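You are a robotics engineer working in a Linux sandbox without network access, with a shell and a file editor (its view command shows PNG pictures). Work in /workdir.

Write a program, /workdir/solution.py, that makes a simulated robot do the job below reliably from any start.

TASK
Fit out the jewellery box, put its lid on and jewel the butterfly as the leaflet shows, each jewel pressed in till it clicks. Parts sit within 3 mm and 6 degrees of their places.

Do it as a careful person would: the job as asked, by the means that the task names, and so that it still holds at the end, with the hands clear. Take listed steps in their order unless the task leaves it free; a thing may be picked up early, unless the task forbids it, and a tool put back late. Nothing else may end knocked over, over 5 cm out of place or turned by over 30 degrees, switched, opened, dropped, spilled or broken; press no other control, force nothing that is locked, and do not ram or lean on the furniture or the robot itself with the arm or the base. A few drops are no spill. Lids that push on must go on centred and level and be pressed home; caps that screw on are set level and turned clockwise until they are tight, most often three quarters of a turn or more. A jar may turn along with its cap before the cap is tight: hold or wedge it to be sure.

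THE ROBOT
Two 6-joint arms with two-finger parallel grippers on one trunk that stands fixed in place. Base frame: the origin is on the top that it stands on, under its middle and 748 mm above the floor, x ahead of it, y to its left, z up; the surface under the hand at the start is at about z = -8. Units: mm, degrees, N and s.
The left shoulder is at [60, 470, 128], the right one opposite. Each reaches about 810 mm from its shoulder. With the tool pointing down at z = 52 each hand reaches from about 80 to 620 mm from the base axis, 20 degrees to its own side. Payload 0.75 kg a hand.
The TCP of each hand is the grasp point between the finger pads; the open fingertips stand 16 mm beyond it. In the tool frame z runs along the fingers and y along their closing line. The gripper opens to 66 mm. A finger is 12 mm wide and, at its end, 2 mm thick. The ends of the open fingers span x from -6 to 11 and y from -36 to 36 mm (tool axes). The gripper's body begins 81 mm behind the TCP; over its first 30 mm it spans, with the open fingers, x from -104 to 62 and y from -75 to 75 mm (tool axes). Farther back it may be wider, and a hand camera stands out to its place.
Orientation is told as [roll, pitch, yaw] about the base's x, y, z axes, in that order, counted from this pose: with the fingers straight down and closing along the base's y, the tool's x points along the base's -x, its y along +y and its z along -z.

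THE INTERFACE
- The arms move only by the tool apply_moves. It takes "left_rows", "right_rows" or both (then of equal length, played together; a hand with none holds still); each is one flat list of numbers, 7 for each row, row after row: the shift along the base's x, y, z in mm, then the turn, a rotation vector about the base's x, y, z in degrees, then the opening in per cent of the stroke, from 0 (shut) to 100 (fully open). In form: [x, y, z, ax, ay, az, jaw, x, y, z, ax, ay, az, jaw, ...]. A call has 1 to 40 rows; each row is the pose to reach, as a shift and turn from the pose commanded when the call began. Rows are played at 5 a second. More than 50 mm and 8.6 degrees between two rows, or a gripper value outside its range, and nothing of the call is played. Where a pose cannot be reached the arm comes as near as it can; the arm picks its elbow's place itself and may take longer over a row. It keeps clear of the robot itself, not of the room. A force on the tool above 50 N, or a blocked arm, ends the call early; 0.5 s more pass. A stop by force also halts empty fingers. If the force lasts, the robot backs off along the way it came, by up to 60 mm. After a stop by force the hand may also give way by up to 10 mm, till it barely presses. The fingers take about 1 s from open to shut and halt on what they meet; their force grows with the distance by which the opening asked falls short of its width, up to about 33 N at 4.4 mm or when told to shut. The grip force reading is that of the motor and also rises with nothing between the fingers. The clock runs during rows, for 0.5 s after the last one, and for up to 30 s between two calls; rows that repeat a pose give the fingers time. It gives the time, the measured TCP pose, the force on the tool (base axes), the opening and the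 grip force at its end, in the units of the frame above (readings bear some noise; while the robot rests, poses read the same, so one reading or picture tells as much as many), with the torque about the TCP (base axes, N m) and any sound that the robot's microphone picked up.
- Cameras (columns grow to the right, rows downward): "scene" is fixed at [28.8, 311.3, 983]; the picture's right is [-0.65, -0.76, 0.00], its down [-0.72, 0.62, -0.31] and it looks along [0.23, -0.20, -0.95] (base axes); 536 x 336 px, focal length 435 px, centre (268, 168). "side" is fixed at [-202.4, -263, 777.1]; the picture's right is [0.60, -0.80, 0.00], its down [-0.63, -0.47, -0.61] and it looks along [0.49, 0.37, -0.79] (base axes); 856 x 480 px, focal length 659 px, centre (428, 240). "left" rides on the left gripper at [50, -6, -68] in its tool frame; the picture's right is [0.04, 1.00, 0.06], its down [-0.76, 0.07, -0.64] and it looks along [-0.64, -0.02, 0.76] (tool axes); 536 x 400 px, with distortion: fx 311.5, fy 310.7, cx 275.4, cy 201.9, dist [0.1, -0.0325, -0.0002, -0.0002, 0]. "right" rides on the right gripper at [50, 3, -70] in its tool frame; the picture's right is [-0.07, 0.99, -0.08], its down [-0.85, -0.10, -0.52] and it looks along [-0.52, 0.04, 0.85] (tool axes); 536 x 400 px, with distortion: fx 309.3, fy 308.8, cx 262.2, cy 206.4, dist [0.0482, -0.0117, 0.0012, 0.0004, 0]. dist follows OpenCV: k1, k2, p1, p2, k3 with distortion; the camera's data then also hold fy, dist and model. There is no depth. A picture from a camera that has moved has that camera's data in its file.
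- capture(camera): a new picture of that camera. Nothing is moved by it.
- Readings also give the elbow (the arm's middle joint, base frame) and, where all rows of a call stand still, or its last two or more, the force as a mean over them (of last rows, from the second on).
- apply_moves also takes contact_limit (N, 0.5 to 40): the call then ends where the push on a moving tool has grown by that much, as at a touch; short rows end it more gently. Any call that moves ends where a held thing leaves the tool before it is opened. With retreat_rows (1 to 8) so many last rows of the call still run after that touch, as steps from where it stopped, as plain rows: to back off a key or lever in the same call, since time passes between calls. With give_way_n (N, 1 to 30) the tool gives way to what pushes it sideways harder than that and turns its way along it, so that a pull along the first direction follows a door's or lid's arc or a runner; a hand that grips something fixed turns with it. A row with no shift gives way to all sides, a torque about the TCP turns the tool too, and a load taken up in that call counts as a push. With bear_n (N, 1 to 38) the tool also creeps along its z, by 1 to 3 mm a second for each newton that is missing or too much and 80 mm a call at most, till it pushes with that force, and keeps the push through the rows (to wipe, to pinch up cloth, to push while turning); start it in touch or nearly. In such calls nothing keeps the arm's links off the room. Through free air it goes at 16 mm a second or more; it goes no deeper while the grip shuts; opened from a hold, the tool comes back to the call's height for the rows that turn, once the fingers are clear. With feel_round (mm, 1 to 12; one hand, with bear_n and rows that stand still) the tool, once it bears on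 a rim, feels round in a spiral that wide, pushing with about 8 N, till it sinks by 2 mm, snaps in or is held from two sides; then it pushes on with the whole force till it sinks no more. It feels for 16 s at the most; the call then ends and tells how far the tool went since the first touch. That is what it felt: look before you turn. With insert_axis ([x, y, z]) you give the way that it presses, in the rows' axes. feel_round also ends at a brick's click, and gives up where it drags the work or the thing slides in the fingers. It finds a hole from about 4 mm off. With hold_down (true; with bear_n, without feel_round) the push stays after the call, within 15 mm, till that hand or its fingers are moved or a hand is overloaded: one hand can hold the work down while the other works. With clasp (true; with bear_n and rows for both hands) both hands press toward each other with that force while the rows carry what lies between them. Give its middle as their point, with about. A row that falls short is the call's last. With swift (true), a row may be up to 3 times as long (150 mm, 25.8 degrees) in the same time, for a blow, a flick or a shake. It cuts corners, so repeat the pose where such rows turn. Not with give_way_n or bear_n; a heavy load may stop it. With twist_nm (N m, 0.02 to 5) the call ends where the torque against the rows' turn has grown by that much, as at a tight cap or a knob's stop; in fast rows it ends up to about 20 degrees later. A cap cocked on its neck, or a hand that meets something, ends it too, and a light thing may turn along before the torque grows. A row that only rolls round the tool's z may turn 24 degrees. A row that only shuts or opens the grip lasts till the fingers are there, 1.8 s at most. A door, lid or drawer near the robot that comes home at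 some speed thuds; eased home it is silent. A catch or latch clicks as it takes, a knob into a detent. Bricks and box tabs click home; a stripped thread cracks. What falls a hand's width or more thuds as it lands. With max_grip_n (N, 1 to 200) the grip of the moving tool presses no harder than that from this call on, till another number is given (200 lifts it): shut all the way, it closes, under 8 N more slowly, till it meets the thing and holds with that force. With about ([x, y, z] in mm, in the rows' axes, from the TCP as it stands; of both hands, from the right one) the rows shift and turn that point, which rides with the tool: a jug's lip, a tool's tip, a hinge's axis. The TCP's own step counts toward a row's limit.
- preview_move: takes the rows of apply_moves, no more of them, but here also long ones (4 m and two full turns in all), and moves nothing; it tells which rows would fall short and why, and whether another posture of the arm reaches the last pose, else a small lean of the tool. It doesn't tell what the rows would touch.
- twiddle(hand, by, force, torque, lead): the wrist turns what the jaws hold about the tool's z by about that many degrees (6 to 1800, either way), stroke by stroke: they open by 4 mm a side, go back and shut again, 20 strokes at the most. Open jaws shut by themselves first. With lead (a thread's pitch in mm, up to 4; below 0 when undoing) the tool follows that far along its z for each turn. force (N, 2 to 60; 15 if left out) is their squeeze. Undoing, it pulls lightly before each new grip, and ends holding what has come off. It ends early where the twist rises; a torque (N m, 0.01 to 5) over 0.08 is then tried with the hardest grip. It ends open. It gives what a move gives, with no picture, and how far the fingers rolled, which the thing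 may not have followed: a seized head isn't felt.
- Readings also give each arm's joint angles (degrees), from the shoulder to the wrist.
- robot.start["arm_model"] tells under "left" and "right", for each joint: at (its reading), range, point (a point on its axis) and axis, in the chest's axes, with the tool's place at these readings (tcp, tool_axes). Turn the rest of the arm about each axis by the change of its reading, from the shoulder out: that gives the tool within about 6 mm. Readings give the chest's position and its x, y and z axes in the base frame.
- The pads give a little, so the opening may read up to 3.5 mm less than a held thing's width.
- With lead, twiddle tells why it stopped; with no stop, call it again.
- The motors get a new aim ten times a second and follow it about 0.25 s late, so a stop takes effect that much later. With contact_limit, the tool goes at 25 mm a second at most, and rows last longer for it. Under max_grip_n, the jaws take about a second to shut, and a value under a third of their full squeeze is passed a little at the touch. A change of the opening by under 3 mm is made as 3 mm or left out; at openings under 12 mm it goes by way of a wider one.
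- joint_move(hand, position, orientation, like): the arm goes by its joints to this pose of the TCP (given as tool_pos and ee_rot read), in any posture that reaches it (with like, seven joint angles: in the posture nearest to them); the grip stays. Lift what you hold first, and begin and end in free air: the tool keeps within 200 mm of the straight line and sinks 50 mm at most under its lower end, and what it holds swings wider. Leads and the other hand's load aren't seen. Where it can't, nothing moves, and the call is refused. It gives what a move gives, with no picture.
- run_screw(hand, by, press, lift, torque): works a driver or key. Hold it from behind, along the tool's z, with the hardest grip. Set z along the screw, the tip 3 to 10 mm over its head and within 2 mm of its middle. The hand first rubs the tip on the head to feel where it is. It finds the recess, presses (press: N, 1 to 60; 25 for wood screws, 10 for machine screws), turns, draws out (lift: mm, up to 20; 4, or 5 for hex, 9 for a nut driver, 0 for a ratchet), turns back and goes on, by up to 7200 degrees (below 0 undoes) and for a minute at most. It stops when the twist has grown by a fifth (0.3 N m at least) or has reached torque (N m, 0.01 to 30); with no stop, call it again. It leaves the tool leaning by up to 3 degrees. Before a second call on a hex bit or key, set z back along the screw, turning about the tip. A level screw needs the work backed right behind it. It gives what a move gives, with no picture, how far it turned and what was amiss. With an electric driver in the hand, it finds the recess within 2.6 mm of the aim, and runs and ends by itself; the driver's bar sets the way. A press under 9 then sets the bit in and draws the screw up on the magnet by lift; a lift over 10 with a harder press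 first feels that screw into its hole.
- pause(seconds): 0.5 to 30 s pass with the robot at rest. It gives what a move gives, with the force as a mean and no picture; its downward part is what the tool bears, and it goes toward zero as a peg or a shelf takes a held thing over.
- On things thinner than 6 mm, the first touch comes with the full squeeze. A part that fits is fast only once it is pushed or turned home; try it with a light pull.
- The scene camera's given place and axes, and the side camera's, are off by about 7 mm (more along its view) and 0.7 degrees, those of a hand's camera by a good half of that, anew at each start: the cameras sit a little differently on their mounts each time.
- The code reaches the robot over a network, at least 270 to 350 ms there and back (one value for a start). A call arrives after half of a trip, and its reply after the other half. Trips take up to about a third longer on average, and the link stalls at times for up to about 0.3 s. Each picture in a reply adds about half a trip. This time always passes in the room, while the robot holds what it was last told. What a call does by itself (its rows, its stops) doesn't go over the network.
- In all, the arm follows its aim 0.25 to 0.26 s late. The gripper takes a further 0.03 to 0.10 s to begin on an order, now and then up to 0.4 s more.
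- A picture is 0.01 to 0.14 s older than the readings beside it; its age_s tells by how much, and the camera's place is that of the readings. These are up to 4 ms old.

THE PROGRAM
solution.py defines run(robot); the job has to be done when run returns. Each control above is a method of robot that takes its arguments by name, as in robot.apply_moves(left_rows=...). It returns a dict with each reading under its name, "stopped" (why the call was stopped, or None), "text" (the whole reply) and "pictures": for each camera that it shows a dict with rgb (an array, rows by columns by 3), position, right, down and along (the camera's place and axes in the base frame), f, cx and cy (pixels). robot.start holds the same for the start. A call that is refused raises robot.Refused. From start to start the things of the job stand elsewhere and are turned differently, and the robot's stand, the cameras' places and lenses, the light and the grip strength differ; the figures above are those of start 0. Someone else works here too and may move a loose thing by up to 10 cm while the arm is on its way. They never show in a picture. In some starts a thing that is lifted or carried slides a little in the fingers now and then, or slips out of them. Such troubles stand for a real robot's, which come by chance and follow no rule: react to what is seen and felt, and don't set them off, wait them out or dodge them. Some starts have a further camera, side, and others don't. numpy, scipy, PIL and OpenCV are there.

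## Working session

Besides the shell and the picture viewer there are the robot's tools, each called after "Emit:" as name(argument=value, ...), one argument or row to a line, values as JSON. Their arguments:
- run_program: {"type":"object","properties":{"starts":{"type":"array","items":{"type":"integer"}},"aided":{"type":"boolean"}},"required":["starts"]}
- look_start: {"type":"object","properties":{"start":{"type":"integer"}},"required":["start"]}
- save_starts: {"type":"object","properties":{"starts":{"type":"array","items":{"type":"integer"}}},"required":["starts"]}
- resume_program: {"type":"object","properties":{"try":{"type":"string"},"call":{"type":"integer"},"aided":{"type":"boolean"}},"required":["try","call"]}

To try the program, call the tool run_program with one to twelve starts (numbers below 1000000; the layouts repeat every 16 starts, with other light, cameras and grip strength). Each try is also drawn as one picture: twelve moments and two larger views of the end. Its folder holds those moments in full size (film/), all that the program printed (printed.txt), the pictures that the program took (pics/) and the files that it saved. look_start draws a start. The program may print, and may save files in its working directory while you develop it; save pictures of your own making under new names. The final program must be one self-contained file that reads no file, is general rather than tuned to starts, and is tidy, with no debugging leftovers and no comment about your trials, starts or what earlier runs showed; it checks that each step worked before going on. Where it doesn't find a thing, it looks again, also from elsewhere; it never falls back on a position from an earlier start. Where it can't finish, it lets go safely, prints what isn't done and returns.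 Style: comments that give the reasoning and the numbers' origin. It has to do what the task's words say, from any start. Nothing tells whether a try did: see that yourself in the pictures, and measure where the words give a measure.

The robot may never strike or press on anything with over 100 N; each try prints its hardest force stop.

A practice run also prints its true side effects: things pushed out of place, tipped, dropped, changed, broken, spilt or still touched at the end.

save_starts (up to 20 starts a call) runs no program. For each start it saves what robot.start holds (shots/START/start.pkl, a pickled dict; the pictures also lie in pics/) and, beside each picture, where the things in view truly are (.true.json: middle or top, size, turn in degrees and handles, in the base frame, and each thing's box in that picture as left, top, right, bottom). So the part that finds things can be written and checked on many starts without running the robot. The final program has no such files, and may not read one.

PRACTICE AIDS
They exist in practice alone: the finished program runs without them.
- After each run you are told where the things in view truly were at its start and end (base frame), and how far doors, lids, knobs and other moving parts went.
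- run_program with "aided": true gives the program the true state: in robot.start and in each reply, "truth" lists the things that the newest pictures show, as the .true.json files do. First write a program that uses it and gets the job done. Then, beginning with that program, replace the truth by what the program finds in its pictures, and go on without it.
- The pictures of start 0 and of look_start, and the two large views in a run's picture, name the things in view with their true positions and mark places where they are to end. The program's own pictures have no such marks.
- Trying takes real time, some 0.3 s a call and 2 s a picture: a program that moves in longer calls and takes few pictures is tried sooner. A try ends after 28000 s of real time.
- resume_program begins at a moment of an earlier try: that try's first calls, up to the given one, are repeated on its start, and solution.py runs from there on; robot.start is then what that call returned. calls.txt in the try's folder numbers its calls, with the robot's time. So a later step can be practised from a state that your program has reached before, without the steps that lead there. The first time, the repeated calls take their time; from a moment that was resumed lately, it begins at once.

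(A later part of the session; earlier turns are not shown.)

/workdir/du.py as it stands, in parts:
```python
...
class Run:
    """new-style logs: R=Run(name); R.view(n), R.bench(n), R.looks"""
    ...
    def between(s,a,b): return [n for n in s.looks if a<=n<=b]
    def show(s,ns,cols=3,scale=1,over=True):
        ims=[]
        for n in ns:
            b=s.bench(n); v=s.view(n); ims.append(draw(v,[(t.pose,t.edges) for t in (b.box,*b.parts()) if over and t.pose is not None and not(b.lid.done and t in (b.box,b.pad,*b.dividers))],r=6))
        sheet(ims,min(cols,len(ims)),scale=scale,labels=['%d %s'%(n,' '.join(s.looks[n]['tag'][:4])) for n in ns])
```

```bash
cd /workdir && ls runs/024_start87 runs/024_start87/film | head -40; cat du.py; cat traj.py
```

```text
runs/024_start87:
calls.txt
film
film.png
log.pkl
notes.txt
pics
printed.txt
solution.py

runs/024_start87/film:
00_0s.png
01_55s.png
02_127s.png
03_183s.png
04_317s.png
05_504s.png
06_771s.png
07_1004s.png
08_1242s.png
09_1455s.png
10_1793s.png
11_2132s.png
import pickle,cv2,numpy as np
np.set_printoptions(precision=2,suppress=True,linewidth=200)
def load(r): return pickle.load(open(f'runs/{r}/log.pkl','rb'))
def sheet(ims,cols,out='v/a.png',scale=1,labels=None):
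    o=[]
    for i,im in enumerate(ims):
        im=np.ascontiguousarray(np.clip(im,0,255).astype(np.uint8))
        if im.ndim==2: im=np.dstack([im]*3)
        if scale!=1: im=cv2.resize(im,None,fx=scale,fy=scale,interpolation=cv2.INTER_CUBIC if scale>1 else cv2.INTER_AREA)
        im=im.copy(); cv2.putText(im,str(labels[i] if labels is not None else i),(3,14),0,0.45,(255,0,0),1); o.append(im)
    H=max(i.shape[0] for i in o); W=max(i.shape[1] for i in o)
    o=[np.pad(i,((0,H-i.shape[0]),(0,W-i.shape[1]),(0,0))) for i in o]
    while len(o)%cols: o.append(o[0]*0)
    cv2.imwrite(out,np.vstack([np.hstack(o[i:i+cols]) for i in range(0,len(o),cols)])[...,::-1])
class FR:
    def __init__(s,st): s.start=st
def replay(run,start=None):
    """bench + views of a run (final errors)"""
    import sol
    D=load(run); s=int(run.split('start')[1].split('_')[0]) if start is None else start
    b=sol.Bench(FR(pickle.load(open(f'shots/{s%16}/start.pkl','rb')))); st=D['state']; b.table=st['table']
    for a in b.arms: vars(a).update(st['arms'][a.name])
    for a in b.arms:
        if len(a.errors)==15: a.errors=np.insert(a.errors,9,[0,0,0])
    for t,p in zip(b.things,st['poses']): t.pose=p
    V={}
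    for l in D['log']:
        if l['kind']!='look': continue
        p=dict(l['pic']); p['rgb']=cv2.imdecode(p['rgb'],1); v=sol.View(p); v.arm=getattr(b,l['h']); v.q=l['q']; v.gap=l['gap']; v.arm.register(v); v.n=l['n']; v.tag=l['tag']; v.truth=l['truth']; V[v.n]=v
    return b,V,D
def draw(v,items,s=1,r=10):
    from sol import apply,inverse
    im=cv2.resize(v.rgb,None,fx=s,fy=s,interpolation=cv2.INTER_CUBIC)
    for T,edges in items:
        P=edges(apply(inverse(T),v.pose[:3,3]))[0] if callable(edges) else edges
        for u in v.project(apply(T,P)): cv2.circle(im,tuple(np.round(((np.clip(u,-999,999)+.5)*s-.5)*16).astype(int)),r,(255,255,0),-1,cv2.LINE_AA,4)
    return im
def crop(im,v,p,w,s=1):
    u=v.project(np.asarray(p,float)); return cv2.getRectSubPix(np.float32(im),(int(w*s),int(w*s)),tuple(map(float,(u+.5)*s-.5)))
def world(b,D,V=None):
    """truth frame -> my frame, from box and lid; and the truth list"""
    from sol import heading,wrap,pose,rot_z
    tr=[l for l in D['log'] if l['kind']=='scene'][0]; g=lambda s:[t for t in tr['truth'] if s in t['name']]
    box=g('box')[0]; a=[wrap(heading(b.box.pose[:3,0])-box['yaw'],180)]
    if g('lid'):
        lid=g('lid')[0]; a+=[wrap(heading(b.lid.pose[:3,0])-lid['yaw'])]+[heading(b.lid.pose[:3,3]-b.box.pose[:3,3])-heading(np.subtract(lid['centre'],box['centre']))]*2
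    a=np.mean(a); return pose(b.box.pose[:3,3]-rot_z(a)@(*box['centre'][:2],box['foot_top_z'][0]),rot_z(a)),tr['truth'],tr['n']
S16=(17,18,19,20,21,22,25,26,29,30)
import io
def thaw(st):
    import sol
    class U(pickle.Unpickler):
        def persistent_load(s,k): return getattr(sol,k,None)
    return U(io.BytesIO(st)).load()
class Run:
    """new-style logs: R=Run(name); R.view(n), R.bench(n), R.looks"""
    def __init__(s,r):
        s.D=load(r); s.looks={l['n']:l for l in s.D['log'] if l['kind']=='look'}; s.calls={l['n']:l for l in s.D['log']}
    def bench(s,n): return thaw(s.looks[n]['state'] if n in s.looks else s.D['marks'][n])
    def view(s,n,b=None):
        import sol
        l=s.looks[n]; b=b or s.bench(n); p=dict(l['pic']); p['rgb']=cv2.imdecode(p['rgb'],1); v=sol.View(p); v.arm=getattr(b,l['h']); v.q=l['q']; v.gap=l['gap']; v.arm.register(v); v.n=n; v.tag=l['tag']; v.truth=l['truth']; return v
    def between(s,a,b): return [n for n in s.looks if a<=n<=b]
    def show(s,ns,cols=3,scale=1,over=True):
        ims=[]
        for n in ns:
            b=s.bench(n); v=s.view(n); ims.append(draw(v,[(t.pose,t.edges) for t in (b.box,*b.parts()) if over and t.pose is not None and not(b.lid.done and t in (b.box,b.pad,*b.dividers))],r=6))
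        sheet(ims,min(cols,len(ims)),scale=scale,labels=['%d %s'%(n,' '.join(s.looks[n]['tag'][:4])) for n in ns])
from du import *; from sol import *; import sys
np.set_printoptions(precision=1)
R=Run(sys.argv[1]); a,z=map(int,sys.argv[2:4]); b=None
for n in range(a,z+1):
    l=R.calls[n]
    if l['kind']=='look':
        b=R.bench(n); arm=b.working; p=arm.load or getattr(b,'pad'); t=[t for t in l['truth'] or [] if p.name in t['name'] or 'box' in t['name']]
        print(n,'look',[(x['centre'],x['yaw'],x['tilt']) for x in t][:2]); continue
    if b is None: continue
    arm.read(l['r']); T=arm.tool()
    if arm.load:
        p.pose=T@arm.hold; S=p.host.pose@p.seat; S=min(p.alike(S),key=lambda S:norm(pose_twist(inverse(S)@p.pose)[3:])); o=pose_twist(inverse(S)@p.pose); F=np.array(l['r'][arm.name+'_wrist_force'])@S[:3,:3]
    else: o=apply(T,TIP); F=np.array(l['r'][arm.name+'_wrist_force'])
    print(n,l['tag'][0][:3],l['tag'][1][:4],o,'F',F,'rows',len(l['args'].get(arm.name+'_rows',[]))//7)
```

```bash
cd /workdir && export OMP_NUM_THREADS=1 && python3 -c "
from du import *
R=Run('024_start87')
print(R.between(640,745))
R.show([651,662,667,678,693,706,720,741,743],over=True)
" 2>&1 | tail -5; python3 traj.py 024_start87 651 717 | tail -70
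```

```text
[643, 645, 649, 651, 662, 665, 667, 678, 680, 691, 693, 704, 706, 720, 729, 731, 733, 735, 737, 741, 743]
651 look [([297.0, 223.0, 20.0], 90.0, 0), ([326.0, 224.0, 20.0], -90.0, 0)]
652 set pick [132.2 -47.7  19.7] F [ 0.1 -3.8  4. ] rows 9
653 set pick [130.3 -47.7  19.5] F [-0.7 -3.8  4.3] rows 9
654 set pick [131.6 -47.1  20.3] F [-1.9  7.8  1.6] rows 9
655 set pick [130.9 -47.5  20.7] F [-0.5  4.   3.3] rows 9
656 set pick [130.9 -50.3  21.9] F [-0.6  2.   3. ] rows 9
657 set pick [129.8 -49.   20.3] F [-1.1  0.8  2.4] rows 9
658 gli pick [130.5 -50.    5.6] F [-0.4  1.2  4.2] rows 8
659 gli lowe [131.  -49.9   5.3] F [ 0.  -4.4  4. ] rows 3
660 gli lowe [131.  -49.    1.5] F [-0.5  4.1  3.2] rows 5
661 jaw pick [131.2 -49.6   0.9] F [ 0.3 -9.   5.5] rows 2
662 look [([297.0, 223.0, 20.0], 90.0, 0), ([193.0, -180.0, 10.0], -32.0, 0)]
663 gli pick [ 161.  -311.6  -18.6   -0.3    0.    -0.7] F [ 0.4 -0.3 -6.7] rows 10
664 swi trav [ 0.1 -2.2 57.9 -0.3 -0.3  0.1] F [-8.2 -8.7  1.2] rows 35
665 look [([297.0, 223.0, 20.0], 90.0, 0), ([193.0, -180.0, 10.0], -32.0, 0)]
666 gli trav [ 0.3 -2.5 19.6 -0.2  0.2  1. ] F [ 0.5 -0.9  9.6] rows 10
667 look [([297.0, 223.0, 20.0], 90.0, 0), ([193.0, -180.0, 10.0], -32.0, 0)]
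668 gli seat [-0.6 -3.3 18.9 -0.7  0.3  0.1] F [ 2.5  0.7 23.9] rows 6
669 set seat [-0.9 -3.4 19.1 -1.1  0.3 -0.4] F [ 0.9  0.6 25.9] rows 9
670 set seat [-0.3 -2.3 19.  -0.9  0.2 -0.3] F [ 5.9  5.3 28.7] rows 9
671 set seat [-1.7 -1.8 19.  -0.7  0.6 -0.3] F [ 6.1  5.9 31.1] rows 9
672 set seat [-2.2 -2.5 18.7 -0.8  1.  -0. ] F [-0.5  1.9 35. ] rows 9
673 set seat [-1.5 -1.6 18.7 -0.9  0.5 -0.5] F [ 4.   5.3 33.7] rows 9
674 set seat [-2.3  0.1 18.3 -0.4  0.6  0.1] F [ 3.6  4.5 36.2] rows 9
675 gli seat [-2.8 -0.8 18.2 -0.6  0.7 -0.3] F [ 5.3  5.8 34.9] rows 7
676 gli seat [-3.  -0.9 18.2 -0.7  0.7 -0.4] F [ 4.3  5.8 30.8] rows 2
677 gli trav [ 0.5 -0.2 55.1 -0.   0.  -0.3] F [-2.5 -1.2 -7.1] rows 10
678 look [([297.0, 223.0, 20.0], 90.0, 0), ([193.0, -180.0, 10.0], -32.0, 0)]
679 gli trav [-0.6 -0.7 18.6 -0.4  0.3 -0.2] F [ 2.2  1.4 26.2] rows 10
680 look [([297.0, 223.0, 20.0], 90.0, 0), ([193.0, -180.0, 10.0], -32.0, 0)]
681 gli seat [-1.1 -1.2 19.5 -0.7  0.6 -0.7] F [ 4.9  6.8 34.5] rows 6
682 set seat [-1.7 -0.7 19.4 -0.4  0.9 -0.2] F [ 5.5  6.8 33.5] rows 9
683 set seat [-0.3 -1.9 19.5 -0.6  0.6 -0.3] F [ 2.3  2.6 37. ] rows 9
684 set seat [ 0.8 -2.6 19.3 -0.7  0.3  0.1] F [ 4.5  3.5 32.7] rows 9
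685 set seat [-0.7 -1.  19.5 -0.6  0.4  0. ] F [ 6.2  5.1 35. ] rows 9
686 set seat [-1.1 -0.4 19.1 -0.4  0.6  0. ] F [ 3.3  4.9 36. ] rows 9
687 set seat [-0.7 -0.9 19.2 -0.4  0.5  0. ] F [ 5.1  6.1 31.6] rows 9
688 gli seat [-1.5 -1.5 19.2 -0.8  0.9 -0. ] F [ 1.7  2.7 33.8] rows 7
689 gli seat [-1.8 -1.7 19.2 -0.9  1.  -0. ] F [ 4.3  4.6 30.7] rows 2
690 gli trav [-0.2 -0.9 56.5  0.   0.2 -0. ] F [-0.4  0.7 -7.7] rows 10
691 look [([297.0, 223.0, 20.0], 90.0, 0), ([193.0, -180.0, 10.0], -32.0, 0)]
692 gli trav [-0.2 -1.4 18.1 -0.1  0.2 -0. ] F [ 3.   3.9 28.4] rows 10
693 look [([297.0, 223.0, 20.0], 90.0, 0), ([193.0, -180.0, 10.0], -32.0, 0)]
694 gli seat [-0.9 -1.4 19.2 -0.7  0.6 -0.2] F [ 2.1  2.6 34. ] rows 6
695 set seat [ 0.4 -1.2 18.8 -0.7  0.9 -0.2] F [ 1.1  2.7 35.3] rows 9
696 set seat [ 0.5 -2.7 18.4 -0.9  0.6 -0.2] F [ 3.1  3.3 34.9] rows 9
697 set seat [ 0.6 -1.9 18.6 -0.7  0.5  0. ] F [ 6.9  7.5 31.7] rows 9
698 set seat [-1.4 -2.5 18.3 -0.9  0.5 -0.2] F [ 2.2  1.2 36. ] rows 9
699 set seat [-1.1 -1.1 18.3 -0.5  1.1 -0.1] F [ 0.7  0.4 32.9] rows 9
700 set seat [-0.9  0.1 18.1 -0.4  0.7 -0.3] F [ 4.3  4.7 32.5] rows 9
701 gli seat [-1.8 -1.4 18.3 -0.8  1.  -0.2] F [ 1.   3.3 38.4] rows 7
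702 gli seat [-2.1 -2.1 17.8 -1.   1.1 -0.2] F [-0.3  1.9 33.4] rows 2
703 gli trav [ 0.5 -0.5 54.4 -0.1 -0.   0.1] F [-0.5 -0.5 -7.3] rows 10
704 look [([298.0, 223.0, 20.0], 90.0, 0), ([193.0, -180.0, 10.0], -32.0, 0)]
705 gli trav [-0.6 -0.8 18.5 -0.1 -0.1 -0.2] F [ 2.6  1.1 22.7] rows 10
706 look [([298.0, 222.0, 20.0], 90.0, 0), ([193.0, -180.0, 10.0], -32.0, 0)]
707 gli seat [-1.6 -1.7 17.5 -0.5  0.5  0.2] F [ 3.2  2.8 33.3] rows 5
708 set seat [-4.  -0.8 16.9 -0.6  0.6  0. ] F [ 1.7  3.8 32. ] rows 9
709 set seat [-3.1 -0.8 16.9 -0.6  0.4  0. ] F [ 7.2  8.6 28.7] rows 9
710 set seat [-3.7 -1.4 16.7 -0.4  0.7  0.1] F [ 3.2  5.7 29.9] rows 9
711 set seat [-2.9 -0.8 16.7 -0.7  0.3  0.1] F [ 1.7  3.5 32.4] rows 9
712 set seat [-2.5 -2.  15.9 -0.7  0.7  0.2] F [ 1.9  3.2 31.6] rows 9
713 set seat [-2.6 -1.6 15.1 -0.4  0.6  0.2] F [ 2.7  5.1 28. ] rows 9
714 gli seat [-3.1 -2.  15.1 -0.6  0.7 -0.2] F [ 4.2  6.  24.9] rows 5
715 gli lowe [-3.1 -2.1 15.1 -0.6  0.7 -0.1] F [-0.1 -0.9 18.5] rows 4
716 gli lowe [-3.5 -2.5 15.  -0.9  0.7  0.2] F [ 0.9  1.8 24.4] rows 5
717 gli seat [-4.3 -3.  18.5 -0.8  0.7  0.3] F [ 1.   0.5 -6.3] rows 3
```

View /workdir/v/a.png

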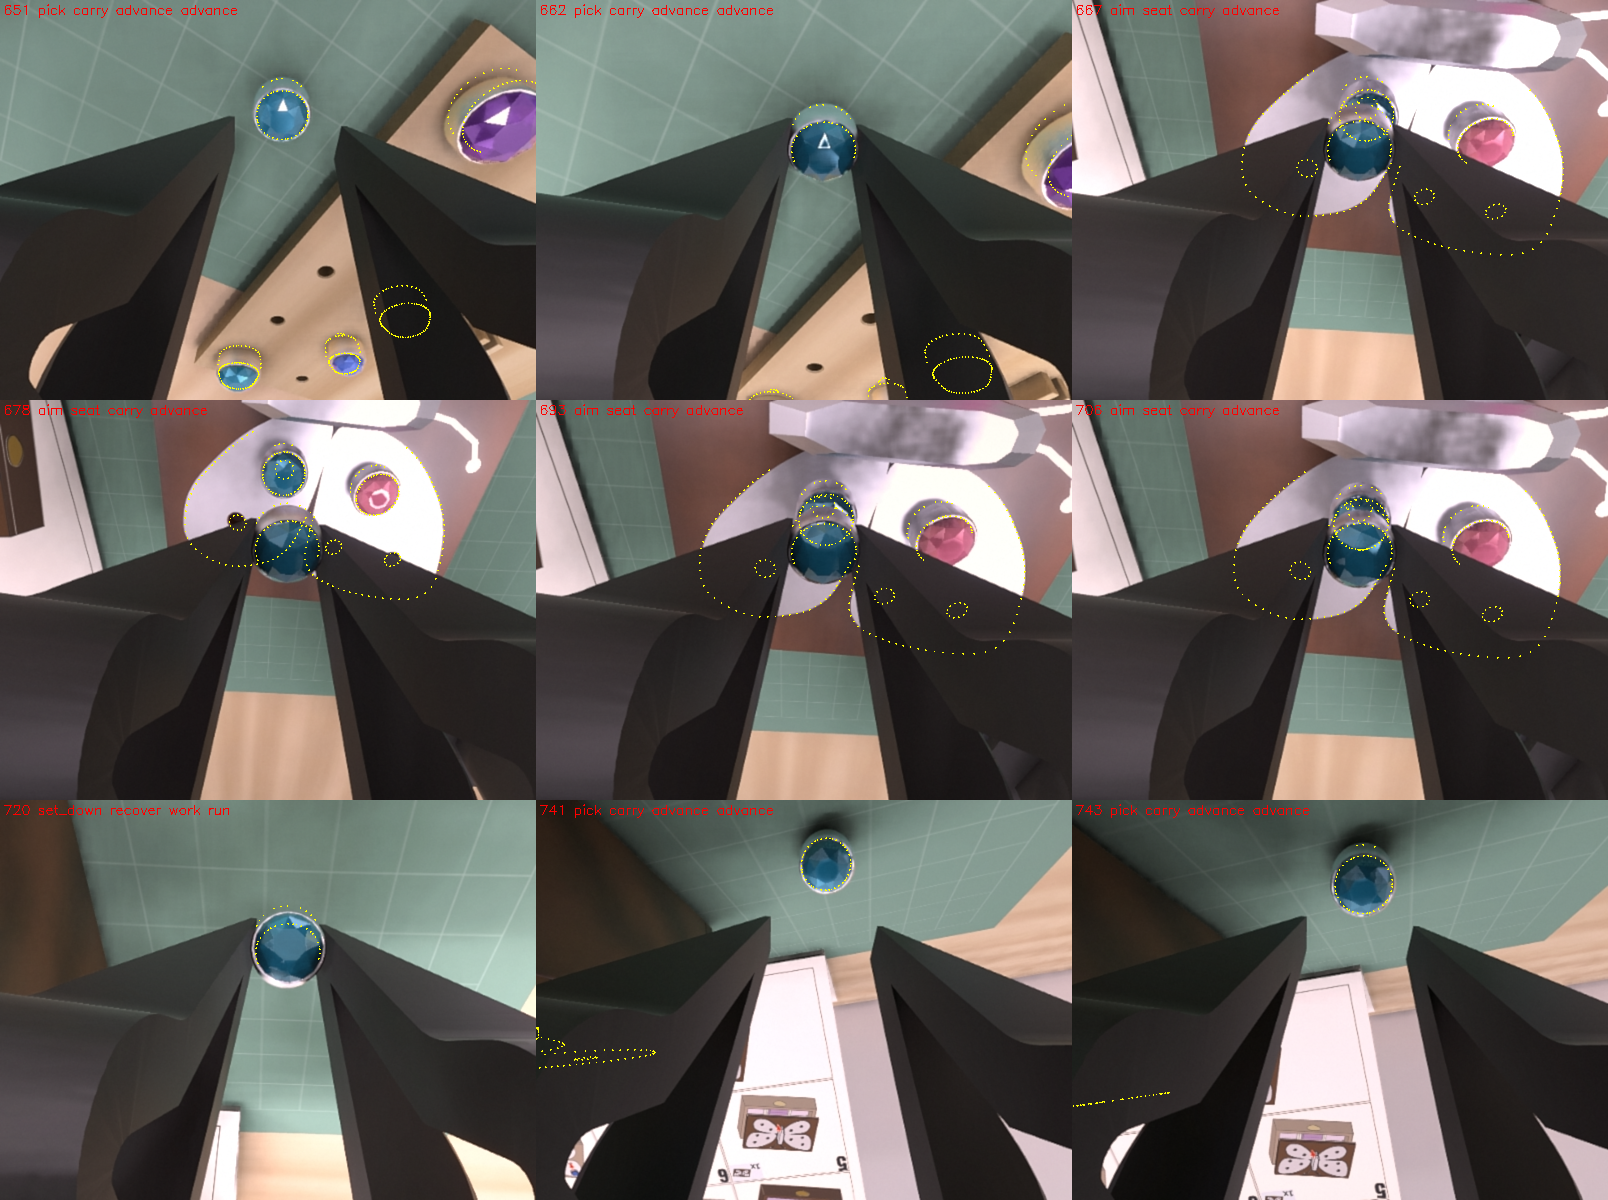

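```bash
cd /workdir && cat src/50_bench.py src/60_stock.py
```

```text
# ---------------------------------------------------------------------------------------------
# The bench: how the hands get about without touching anything, and how they are calibrated.
# ---------------------------------------------------------------------------------------------

CRUISE = 105.0           # of the lowest point of hand and load over the table; the lidded box is 82 mm high
TRUNK_RADIUS = 60.0


def finger_points(gap):
    """Points on the outside of both fingers, which widen like wedges from their tips (tool frame)."""
    points = WEDGE + Y * gap / 2
    return np.vstack([points, points * MIRROR_Y])


WEDGE = np.array([(x, y, TIP[2] - back) for back in (0, 3, 6, 10, 15, 21, 28, 36, 45, 54)
                  for x in np.linspace(-3.5 - 0.36 * back, 7.5 + 0.2 * back, 4) for y in (0.1 * back, 2 + 0.44 * back)])


def hand_turn(yaw, lean=(0, 0, 0)):
    """The fingers pointing down, turned by the yaw and then leant by a rotation vector."""
    return rot(lean) @ rot_z(yaw) @ FINGERS_DOWN


class Bench:
    """The arms and the things, with the ways to look at those and to calibrate on them."""

    def __init__(self, robot):
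        self.robot = robot
        self.left, self.right = self.arms = Arm(robot, "left"), Arm(robot, "right")
        self.working = None
        self.table = -5.0
        self.box, self.board, self.lid, self.pad = Box(), Board(), Lid(), Pad()
        self.dividers = [Divider("long divider", 80.5), Divider("short divider", 55.5), Divider("short divider", 55.5)]
        self.jewels = []
        self.sightings = []
        self.blanks = []         # places where a part was looked for in vain

    def parts(self):
        return [*self.dividers, self.pad, self.lid, *self.jewels]

    def placed(self, but=None):
        """The things that are known to lie about."""
        return [thing for thing in (self.box, self.board, *self.parts())
                if not thing.lost and thing not in (but, self.left.load, self.right.load)]

    def gaps(self, points, but=None):
        """How near these points come to the trunk, to the leaflet and to each block of the things close by."""
        # The leaflet stands behind the kit and leans back; the wall here is a safe stand-in for it.
        behind = max([420] + [apply(thing.pose, thing.hull)[:, 0].max() + 15 for thing in self.placed()
                              if thing is but or thing not in self.jewels])
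        gaps = [norm(points[:, :2]).min() - TRUNK_RADIUS, behind + (points @ (-1, 0, 0.5)).min() - 0.5 * self.table]
        for thing in self.placed(but):
            if norm(points - thing.pose[:3, 3]).min() < norm(thing.hull).max() + 60:
                gaps += list(thing.distances(points).min(0))
        return np.array(gaps)

    def hand_gaps(self, T, opening, but=None):
        """The same for a hand, and the table. The coarse points of its body count as 8 mm nearer."""
        fingers, body = apply(T, finger_points(opening)), apply(T, HAND_POINTS)
        return np.r_[self.gaps(fingers, but), fingers[:, 2].min() - self.table + 2,
                     self.gaps(body, but) - 8, body[:, 2].min() - self.table - 8]

    def nearer_arm(self, point):
        return min(self.arms, key=lambda arm: norm(arm.shoulder - point))

    def lifted(self, arm, T):
        return shifted(T, Z * max(self.table + CRUISE - arm.lowest(T), 0))

    def park(self):
        if self.working:
            self.travel(self.working, pose((300, 1.15 * self.working.shoulder[1], 230), FINGERS_DOWN))
        self.working = None

    def travel(self, arm, T):
        """Bring a hand to a pose in free air, over the top of the things, while the other keeps out of the way."""
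        if self.working is not arm:
            self.park()
        self.working = arm
        if not arm.aim_known:
            arm.glide(self.lifted(arm, arm.tool()), step=20)
            arm.rehome(arm.tool())
        start = arm.tool()
        if norm((T - start)[:2, 3]) < 25 and np.abs(wrap(arm.joints_for(T) - arm.q)).max() < 15:
            return arm.glide(T, step=20)
        arm.swing(self.lifted(arm, start), self.lifted(arm, T), T)

    def viewpoints(self, arm, point, distance, aside=0.0):
        """Poses of a hand in reach, with their joints, from which its camera sees a point above the fingers."""
        sight = apply(arm.mount, unit((aside, -0.4 if arm.load else -0.22, 1)) * distance)
        leans = np.vstack([(0, 0, 0), ring(14, 6), ring(28, 8)])
        for yaw, lean in itertools.product(range(-180, 180, 20), leans):
            R = hand_turn(yaw, lean)
            T = pose(point - R @ sight, R)
            if arm.lowest(T) > self.table + (CRUISE if arm.load else 0.3 * min(distance, 200)) and arm.margin(T) > 3:
                yield T, arm.joints_for(T)

    def hidden(self, point, T, arm):
        """Whether something stands between a point and the camera of a hand at this pose."""
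        way = unit((T @ arm.mount)[:3, 3] - point)
        return self.gaps(point + np.outer(np.arange(24, 100, 3), way)).min() < 2

    def look_at(self, arm, point, distance, way=-Z, unlike=()):
        """A picture of a point, taken about along a way, with little travel, and not from where others were."""
        def cost(option):
            eye = (option[0] @ arm.mount)[:3, 3]
            crowd = sum(max(28 - angle_between(eye - point, view.pose[:3, 3] - point), 0) for view in unlike)
            return angle_between(point - eye, way) + 0.15 * np.abs(option[1] - arm.q).max() + 2 * crowd

        if arm.opening < STROKE and not arm.load:
            arm.jaws(STROKE)
        for stretch in (1, 1.25, 1.6, 2, 2.5):
            clear = (T for T, _ in sorted(self.viewpoints(arm, point, distance * stretch), key=cost)
                     if self.hand_gaps(T, STROKE).min() > 0.11 * min(distance, 200))
            options = list(itertools.islice(clear, 25))
            if options:
                self.travel(arm, min(options, key=lambda T: self.hidden(point, T, arm)))
                return arm.look().without([arm.load] if arm.load else [])
        raise Trouble(f"the {arm.name} camera cannot get a view of {np.round(point)}")

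    def circle(self, arm, point, count):
        """Pictures of a point from poses as unlike each other as can be, so that every joint's error shows."""
        options = []
        for distance, aside in itertools.product(range(220, 500, 50), (0, 0.4, -0.4)):
            if (distance < 330 and not aside) or len(options) < 60:
                options += [(T, q) for T, q in self.viewpoints(arm, point, distance, aside)
                            if angle_between((T @ arm.mount)[:3, 3] - point, Z) < 54
                            and self.hand_gaps(T, STROKE).min() > 24]
        if not options:
            return
        joints = np.array([q for _, q in options]) * (2, 1.5, 1, 2, 2, 1)
        chosen = [norm(joints - joints.mean(0)).argmin()]
        while len(chosen) < count:
            chosen.append(norm(joints[:, None] - joints[chosen]).min(1).argmax())
        for index in sorted(chosen, key=lambda index: joints[index, 5] * -np.sign(arm.q[5])):
            self.travel(arm, options[index][0])
            yield arm.look()

    def height(self, thing):
        """How high the origin of box or lid is over the table."""
        return 0.0 if thing is self.box else LID_ON_BOX if self.lid.pressed else LID_FACE

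    def spot(self, thing, views, middle, radius):
        """The box or the lid in pictures whose own pose may be centimetres and degrees off; or None."""
        middle = np.r_[middle[:2], self.table + self.height(thing)]
        guesses = scan(views, thing.edges(Z * 1000), middle, radius, range(0, 360, 4), 4, 4)
        fits = [fit_pose(views, thing.edges, T, (15, 15, 15, 4, 4, 4), COARSE, grid([0], [0], (-10, 0, 10)))
                for _, T in guesses]
        return best_fit([fit for fit in fits if fit.found > 170 - 8 * len(thing.guests)], 0.8)

    def sight(self, thing, view, middle, radius):
        fit = self.spot(thing, [view], middle, radius)
        if fit:
            self.sightings.append((thing, view, inverse(view.pose) @ fit.pose))
            thing.pose, thing.lost = level(fit.pose), False
        return fit

    def adjust(self):
        """Fit the arms' errors and the table's height so that box and lid lie level and alike in all pictures.

        True if all but one of them agree in the end; otherwise something was moved in between.
        """
        spread = np.r_[np.tile([1, 0.5, 0.5, 3, 3, 4, 6, 6, 6, 0.5, 0.5, 0.5, 2, 2, 2, 0.4, 0.4, 0.4], 2), 8]
        pairs = np.array([(i, j) for i, j in itertools.combinations(range(len(self.sightings)), 2)
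                          if self.sightings[i][0] is self.sightings[j][0]], int).reshape(-1, 2)
        heights = [self.height(thing) for thing, _, _ in self.sightings]

        def misses(values, scale):
            self.left.errors, self.right.errors, (rise,) = np.split(values * spread, (18, 36))
            self.table = rise - 5
            T = np.array([view.arm.tool(view.q) @ view.arm.mount @ seen for _, view, seen in self.sightings])
            places = np.c_[T[:, :2, 3], heading(T[:, :, 0].T)]
            apart = places[pairs[:, 0]] - places[pairs[:, 1]]
            apart[:, 2] = 2 * wrap(apart[:, 2], 180)
            # One picture gives a place to about 0.5 mm and a tilt to about 0.006.
            off = np.r_[(T[:, 2, 3] - heights - self.table) / 0.5, T[:, :2, 2].ravel() / 0.006, apart.ravel() / 1.5]
            return np.r_[np.sign(off) * scale * np.sqrt(np.log1p((off / scale) ** 2)), values]

        values = np.zeros(37)
        for scale in (20, 6, 1.5):
            best = least_squares(misses, values, args=(scale,), max_nfev=15, ftol=1e-4)
            values = best.x
        misses(values, scale)
        for arm, slope in zip(self.arms, np.split(best.jac / spread, (18, 36), axis=1)):
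            arm.certainty = slope.T @ slope
        seen_at = {}
        for thing, view, seen in self.sightings:
            view.arm.register(view)
            T = view.pose @ seen
            thing.pose = pose((*T[:2, 3], self.table + self.height(thing)), rot_z(heading(T[:3, 0])))
            seen_at.setdefault(thing, []).append(T[:2, 3])
        return sum((norm(places - np.median(places, 0)) > 5).sum() for places in seen_at.values()) < 2

    def polish(self, arm, views, things):
        """Refine an arm's errors on the edges of things that stand level, in pictures from all round."""
        def moved(k, values):
            *shift, yaw = values[18 + 4 * k:][:4]
            return things[k].pose @ pose(shift, rot_z(yaw))

        def place(view, k, values):
            return inverse(arm.tool(view.q, arm.errors + values[:18]) @ arm.mount) @ moved(k, values)

        views = [view for view in views if view.arm is arm]
        covariance = block_diag(np.linalg.inv(arm.certainty), *[np.diag([3, 3, 0.4, 2]) ** 2] * len(things))
        fit = fit_edges([(view, thing.edges, partial(place, view, k))
                         for view in views for k, thing in enumerate(things)], covariance, FINE)
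        arm.errors = arm.errors + fit.values[:18]
        for k, thing in enumerate(things):
            thing.pose = moved(k, fit.values)
        for view in views:
            arm.register(view)

    def calibrate(self):
        """Find the errors of cameras and arms, and where box and lid lie."""
        for arm in self.arms:
            arm.rehome(shifted(arm.tool(), Z * 15))
            views = []
            for opening in (20, 42, STROKE):
                arm.jaws(opening)
                views.append(arm.look())
            arm.fit_mount(views)
        self.working = self.right
        for _ in range(4):
            self.sightings, missing = [], [self.box, self.lid]
            for point in grid((280, 200, 340), (150, 400, 0, 570, 280, -150)):
                if missing:
                    view = self.look_at(self.left, point, 380)
                    missing = [thing for thing in missing if not self.sight(thing, view, point, 220)]
            if missing:
                raise Trouble(f"the {missing[0].name} is nowhere to be seen")
            # The left hand sees the box both before and after the right one, so a move in between would show.
            for arm, thing, count in ((self.left, self.lid, 6), (self.left, self.box, 8),
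                                      (self.right, self.box, 10), (self.left, self.box, 2)):
                for view in self.circle(arm, thing.pose[:3, 3] + Z * 30 * (thing is self.box), count):
                    self.sight(thing, view, thing.pose[:3, 3], 130)
            if self.adjust():
                return
            self.left.errors = self.right.errors = np.zeros(18)
        raise Trouble("the pictures of box and lid do not agree")

# ---------------------------------------------------------------------------------------------
# Finding the things, and finding them again when they have moved.
# ---------------------------------------------------------------------------------------------

class Stock(Bench):
    """Keeps track of where everything lies."""

    clasp_found = False

    def close_views(self, arm, point, distance, ways=(-Z, -Z)):
        first = self.look_at(arm, point, distance, ways[0])
        return [first, self.look_at(arm, point, distance, ways[1], unlike=[first])]

    def locate(self, thing, arm=None):
        """Search for box or lid round its last place, then measure it from close by. Gives those close views."""
        middle, facing, views, thing.lost = thing.pose[:3, 3], thing.pose[:3, 0], [], True
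        arm = arm or self.nearer_arm(middle)
        for shift in np.vstack([(0, 0, 0), ring(80, 4), Y * 220, Y * -220]):
            views.append(self.look_at(arm, middle + shift, 320, unlike=views[-1:]))
            fit = self.spot(thing, views[-1:], middle + shift, 170) or self.spot(thing, views, middle, 170)
            if not fit:
                continue
            # The box looks alike both ways round, but being pushed does not turn it that far.
            yaw = heading(fit.pose[:3, 0]) + 180 * (thing is self.box and fit.pose[:3, 0] @ facing < 0)
            thing.pose, thing.lost = pose((*fit.pose[:2, 3], self.table + self.height(thing)), rot_z(yaw)), False
            close = self.close_views(arm, apply(thing.pose, thing.hull).mean(0), 230)
            thing.lost = not thing.track(close, 4)
            if not thing.lost:
                return close
        raise Trouble(f"the {thing.name} is nowhere to be seen")

    def find_clasp(self):
        """Tell the box's front from its back, by the pictures from all round it and if need be by more."""
        views = [view for thing, view, seen in self.sightings
                 if thing is self.box and norm((view.pose @ seen - self.box.pose)[:3, 3]) < 5]
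        for side in (1, -1, 1, -1, 0):
            votes = sum(self.box.clasp_votes(view) for view in views)
            if abs(votes) > 0.3 * abs(side):
                self.box.pose, self.clasp_found = self.box.pose @ pose(R=rot_z(180 * (votes < 0))), True
                return
            wall = apply(self.box.pose, (0, side * BOX_Y, 35))
            views.append(self.look_at(self.nearer_arm(wall), wall, 230, self.box.pose[:3, :3] @ (0, -side, -1),
                                      views[-2:]))
        raise Trouble("the clasp cannot be made out")

    def survey(self, wide):
        """Pictures of the parts' side of the bench, which is to the right of the box; or of all of it."""
        rows = np.arange(-500, 700, 110) if wide else self.box.pose[1, 3] + np.arange(-420, 0, 110)
        views = []
        for k, y in enumerate(rows[::-1]):
            for x in (200, 340)[::(-1) ** k]:
                point = np.array([x, y, self.table + 15])
                views.append(self.look_at(self.nearer_arm(point), point, 260))
        return views

    def find_board(self, views, middle, radius):
        hits = scan(views, board_edges(Z), middle, radius, range(0, 360, 3), 3)
        fit = best_fit([fit_pose(views, board_edges, T, (4, 4, 1, 0.1, 0.1, 3), FINE) for _, T in hits], 0.45)
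        if fit:
            self.board.pose, self.board.lost = fit.pose, False

    def find_dividers(self, views, middle, radius):
        for divider in self.dividers:
            if not divider.done:
                hits = [hit for floor in (BOARD_TOP, 0) for hit in
                        scan(views, divider.edges(Z), middle + Z * (floor + DIVIDER_TOP), radius, range(0, 180, 2), 2)]
                fit = best_fit([fit_pose(views, divider.edges, T, (4, 3, 2, 0.1, 0.5, 2), FINE)
                                for score, T in hits if score > 0.2], 0.8)
                divider.lost = not fit
                if fit:
                    divider.pose = fit.pose
                    views = [view.without([divider]) for view in views]

    def leads(self, views, middle, radius, search, colours, width):
        """(strength, place, colour) of what may be a part of this width on the table or on the box, the best first."""
        found = []
        known = [thing for thing in self.placed() if thing is not self.board]
        for floor, reach, hidden in ((middle, radius, known),
                                     (self.box.pose[:3, 3] + Z * (52 if self.lid.done else 20), 130, self.lid.guests)):
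            cell = 1.35 + width / 48
            places = level_grid(floor + Z * (8 + width / 4), cell, int(2 * reach / cell))
            flat = [top_down(view.without(hidden), places) for view in views]
            # Many things are grey, so a grey spot counts for less.
            found += [(strength * (0.7 if colour == GREY else 1), place, colour)
                      for colour in colours for strength, place in spots(flat, places, colour, width)
                      if (floor is middle) != (np.abs(apply(inverse(self.box.pose), place)[:2]) < (BOX_X, BOX_Y)).all()]
        return sorted((lead for lead in found if lead[0] > (0.07 if search else 0.13)), key=self.promise, reverse=True)

    def promise(self, lead):
        """Spots at the far back are likely drawings on the leaflet, and places tried in vain make way for others."""
        strength, place, _ = lead
        return strength * 0.4 ** ((place[0] > 440) + sum(norm((place - blank)[:2]) < 15 for blank in self.blanks))

    def find_pad(self, views, middle, radius, search):
        self.pad.lost = True
        for _, place, _ in self.leads(views, middle, radius, search, [PURPLE], 80)[:3]:
            self.pad.pose = pose(place)
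            if self.inspect(self.pad, self.nearer_arm(place)):
                return

    def find_jewels(self, views, middle, radius, search):
        leads, found = self.leads(views, middle, radius, search, [GREY, *HUES] + [DARK] * bool(search), 32), []
        for strength, place, _ in leads:
            colours = {lead[2] for lead in leads if norm(lead[1] - place) < 15 and lead[0] > 0.7 * strength}
            if search > 1 or colours & {GREY, DARK}:
                colours = HUES
            found.append(Jewel([kind for kind in JEWELS if JEWELS[kind][1] in colours], pose(place)))
        # A faint spot does not show in every survey, so earlier ones are kept till they have been looked at.
        earlier = [jewel for jewel in self.jewels if not jewel.lost]
        self.jewels = list(self.lid.guests)
        for jewels, most in ((found, 16 + 5 * search), (earlier, 20 + 5 * search)):
            for jewel in jewels:
                if len(self.jewels) < most and all(norm((jewel.pose - other.pose)[:3, 3]) > 15 for other in self.jewels):
                    self.jewels.append(jewel)

    def take_stock(self, search=0):
        """Find the board and all loose parts but the lid. The first time, the arms are also calibrated there.

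        A first search for a missing part also follows up faint spots; a second one covers the whole bench.
        """
        wide = search > 1
        views, first_time = self.survey(wide), self.board.lost
        middle = np.array([290, 100 if wide else self.box.pose[1, 3] - 250, self.table])
        area = middle, 620 if wide else 280
        self.find_board(views, *area)
        self.find_dividers([view.without([self.box]) for view in views], *area)
        if first_time and not self.board.lost:
            for arm, count in ((self.right, 6), (self.left, 4)):
                views += self.circle(arm, self.board.pose[:3, 3], count)
                self.polish(arm, views, [thing for thing in (self.board, *self.dividers) if not thing.lost])
        if not self.pad.done:
            self.jewels = []
            self.find_pad(views, *area, search)
        self.find_jewels(views, *area, search)

    def inspect(self, part, arm):
        """Look closely at a part, and at its host if it is in or on that. False if the part is not there."""
        part.lost, host, fit = True, part.host, None
        ways = np.array(part.sight_lines) @ rot_z(heading(part.pose[:3, 0])).T
        views = self.close_views(arm, part.pose[:3, 3], part.look_from, ways)
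        hosted = host and part is not self.lid and norm(part.off_seat()[:3]) < 30
        if hosted:
            place = inverse(host.pose) @ part.pose
            if not host.track([view.without([part]) for view in views], 3):
                self.locate(host, arm)
                views = self.close_views(arm, (host.pose @ place)[:3, 3], part.look_from, ways)
            part.pose = host.pose @ place
            fit = part.in_box(views) if host is self.box else None
        fit = fit or part.recognise(views)
        if fit:
            part.pose = fit.pose
            # A doubtful jewel that rests on nothing known is a drawing on the leaflet.
            part.lost = part in self.jewels and not hosted and not self.ground(part) and fit.worth < 0.8
        if part.lost:
            self.blanks.append(part.pose[:3, 3])
        return not part.lost

    def ground(self, jewel):
        """Two pictures leave a jewel's height in doubt, so rest it on table, board or lid. False if it is on none."""
        floors = [0, BOARD_TOP]
        if not self.board.lost:
            place = apply(inverse(self.board.pose), jewel.pose[:3, 3])[:2]
            beyond = (np.abs(place) - (BOARD_X, BOARD_Y)).max()
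            floors = [0] * int(beyond > -6) + [BOARD_TOP] * int(beyond < 6)
            if norm(BOARD_HOLES[:, :2] - place).min() < 7 and tilt(jewel.pose) < 5:
                floors = [BOARD_TOP + BEZEL - PEG_END]
        rise = min(self.table + np.r_[floors, LID_ON_BOX - 2] - apply(jewel.pose, jewel.hull)[:, 2].min(), key=abs)
        if abs(rise) < 5:
            jewel.pose = shifted(jewel.pose, Z * 0.85 * rise)
        return abs(rise) < 5

    def fetch(self, kind, host, seat):
        """A loose part of this kind, freshly seen; the one that was on its way to this seat comes first."""
        fitter = self.nearer_arm((host.pose @ seat)[:3, 3])
        for search in range(3):
            if search and kind in self.lid.kinds:
                self.locate(self.lid)
            elif search:
                self.take_stock(search)
            for part in sorted(self.parts(), key=lambda part: (part.seat is not seat, len(part.kinds) > 2)):
                if kind in part.kinds and not part.done and not part.lost:
                    part.host, part.seat, place = host, seat, part.pose[:3, 3]
                    arm = fitter if norm((fitter.shoulder - place)[:2]) < 600 else self.nearer_arm(place)
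                    if self.inspect(part, arm) and kind in part.kinds:
                        return part
        raise Trouble(f"the {kind} is nowhere to be seen")
```

```bash
cd /workdir && export OMP_NUM_THREADS=1 && python3 -c "
from du import *
R=Run('024_start87')
ns=R.between(606,619); print(ns)
R.show(ns,over=True,cols=2)
" 2>&1 | tail -5; cat t44.py; cat dev_run.py
```

```text
[611, 613, 617, 619]
# crops round the part in work: run:call ...
from du import *; from sol import *; import sys
ims=[];L=[];RR={}
for a in sys.argv[1:]:
    r,n=a.split(':'); n=int(n); R=RR.get(r) or RR.setdefault(r,Run(r)); b=R.bench(n); v=R.view(n,b)
    P=[p for p in b.parts() if p.host is not None and not p.done]; p=min(P,key=lambda p:norm(v.project(p.pose[:3,3])-(268,150)))
    w=50*v.focal[0]/norm(p.pose[:3,3]-v.pose[:3,3]); s=4
    for it in ([],[(p.pose,p.edges)]):
        ims.append(cv2.resize(crop(draw(v,it,s,20),v,p.pose[:3,3],w,s),(260,260))); L.append(a[-6:])
sheet(ims,6,labels=L)
def run(robot):
    b = begin(robot)
    _advance = Fitter.advance; last = [None]
    class Enough(BaseException): pass
    def advance(s, kind, host, seat):
        k = [x[2] is seat for x in s.steps].index(True)
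        if k >= globals().get('UPTO', 99): raise Enough
        if last[0] is None: note('table', b.table, b.left.errors, b.right.errors, where(b.box), tru(b.box))
        if k != last[0]: mark(b); note('=====', k, kind)
        last[0] = k
        return _advance(s, kind, host, seat)
    Fitter.advance = advance
    try:
        try: b.work()
        except Enough: pass
        b.withdraw()
    except Exception: traceback.print_exc(file=sys.stdout)
    print('done', len(b.box.guests) + len(b.lid.guests), 'calls', SPY.n, 'cpu %.0f' % time.process_time())
    dump(b)
```

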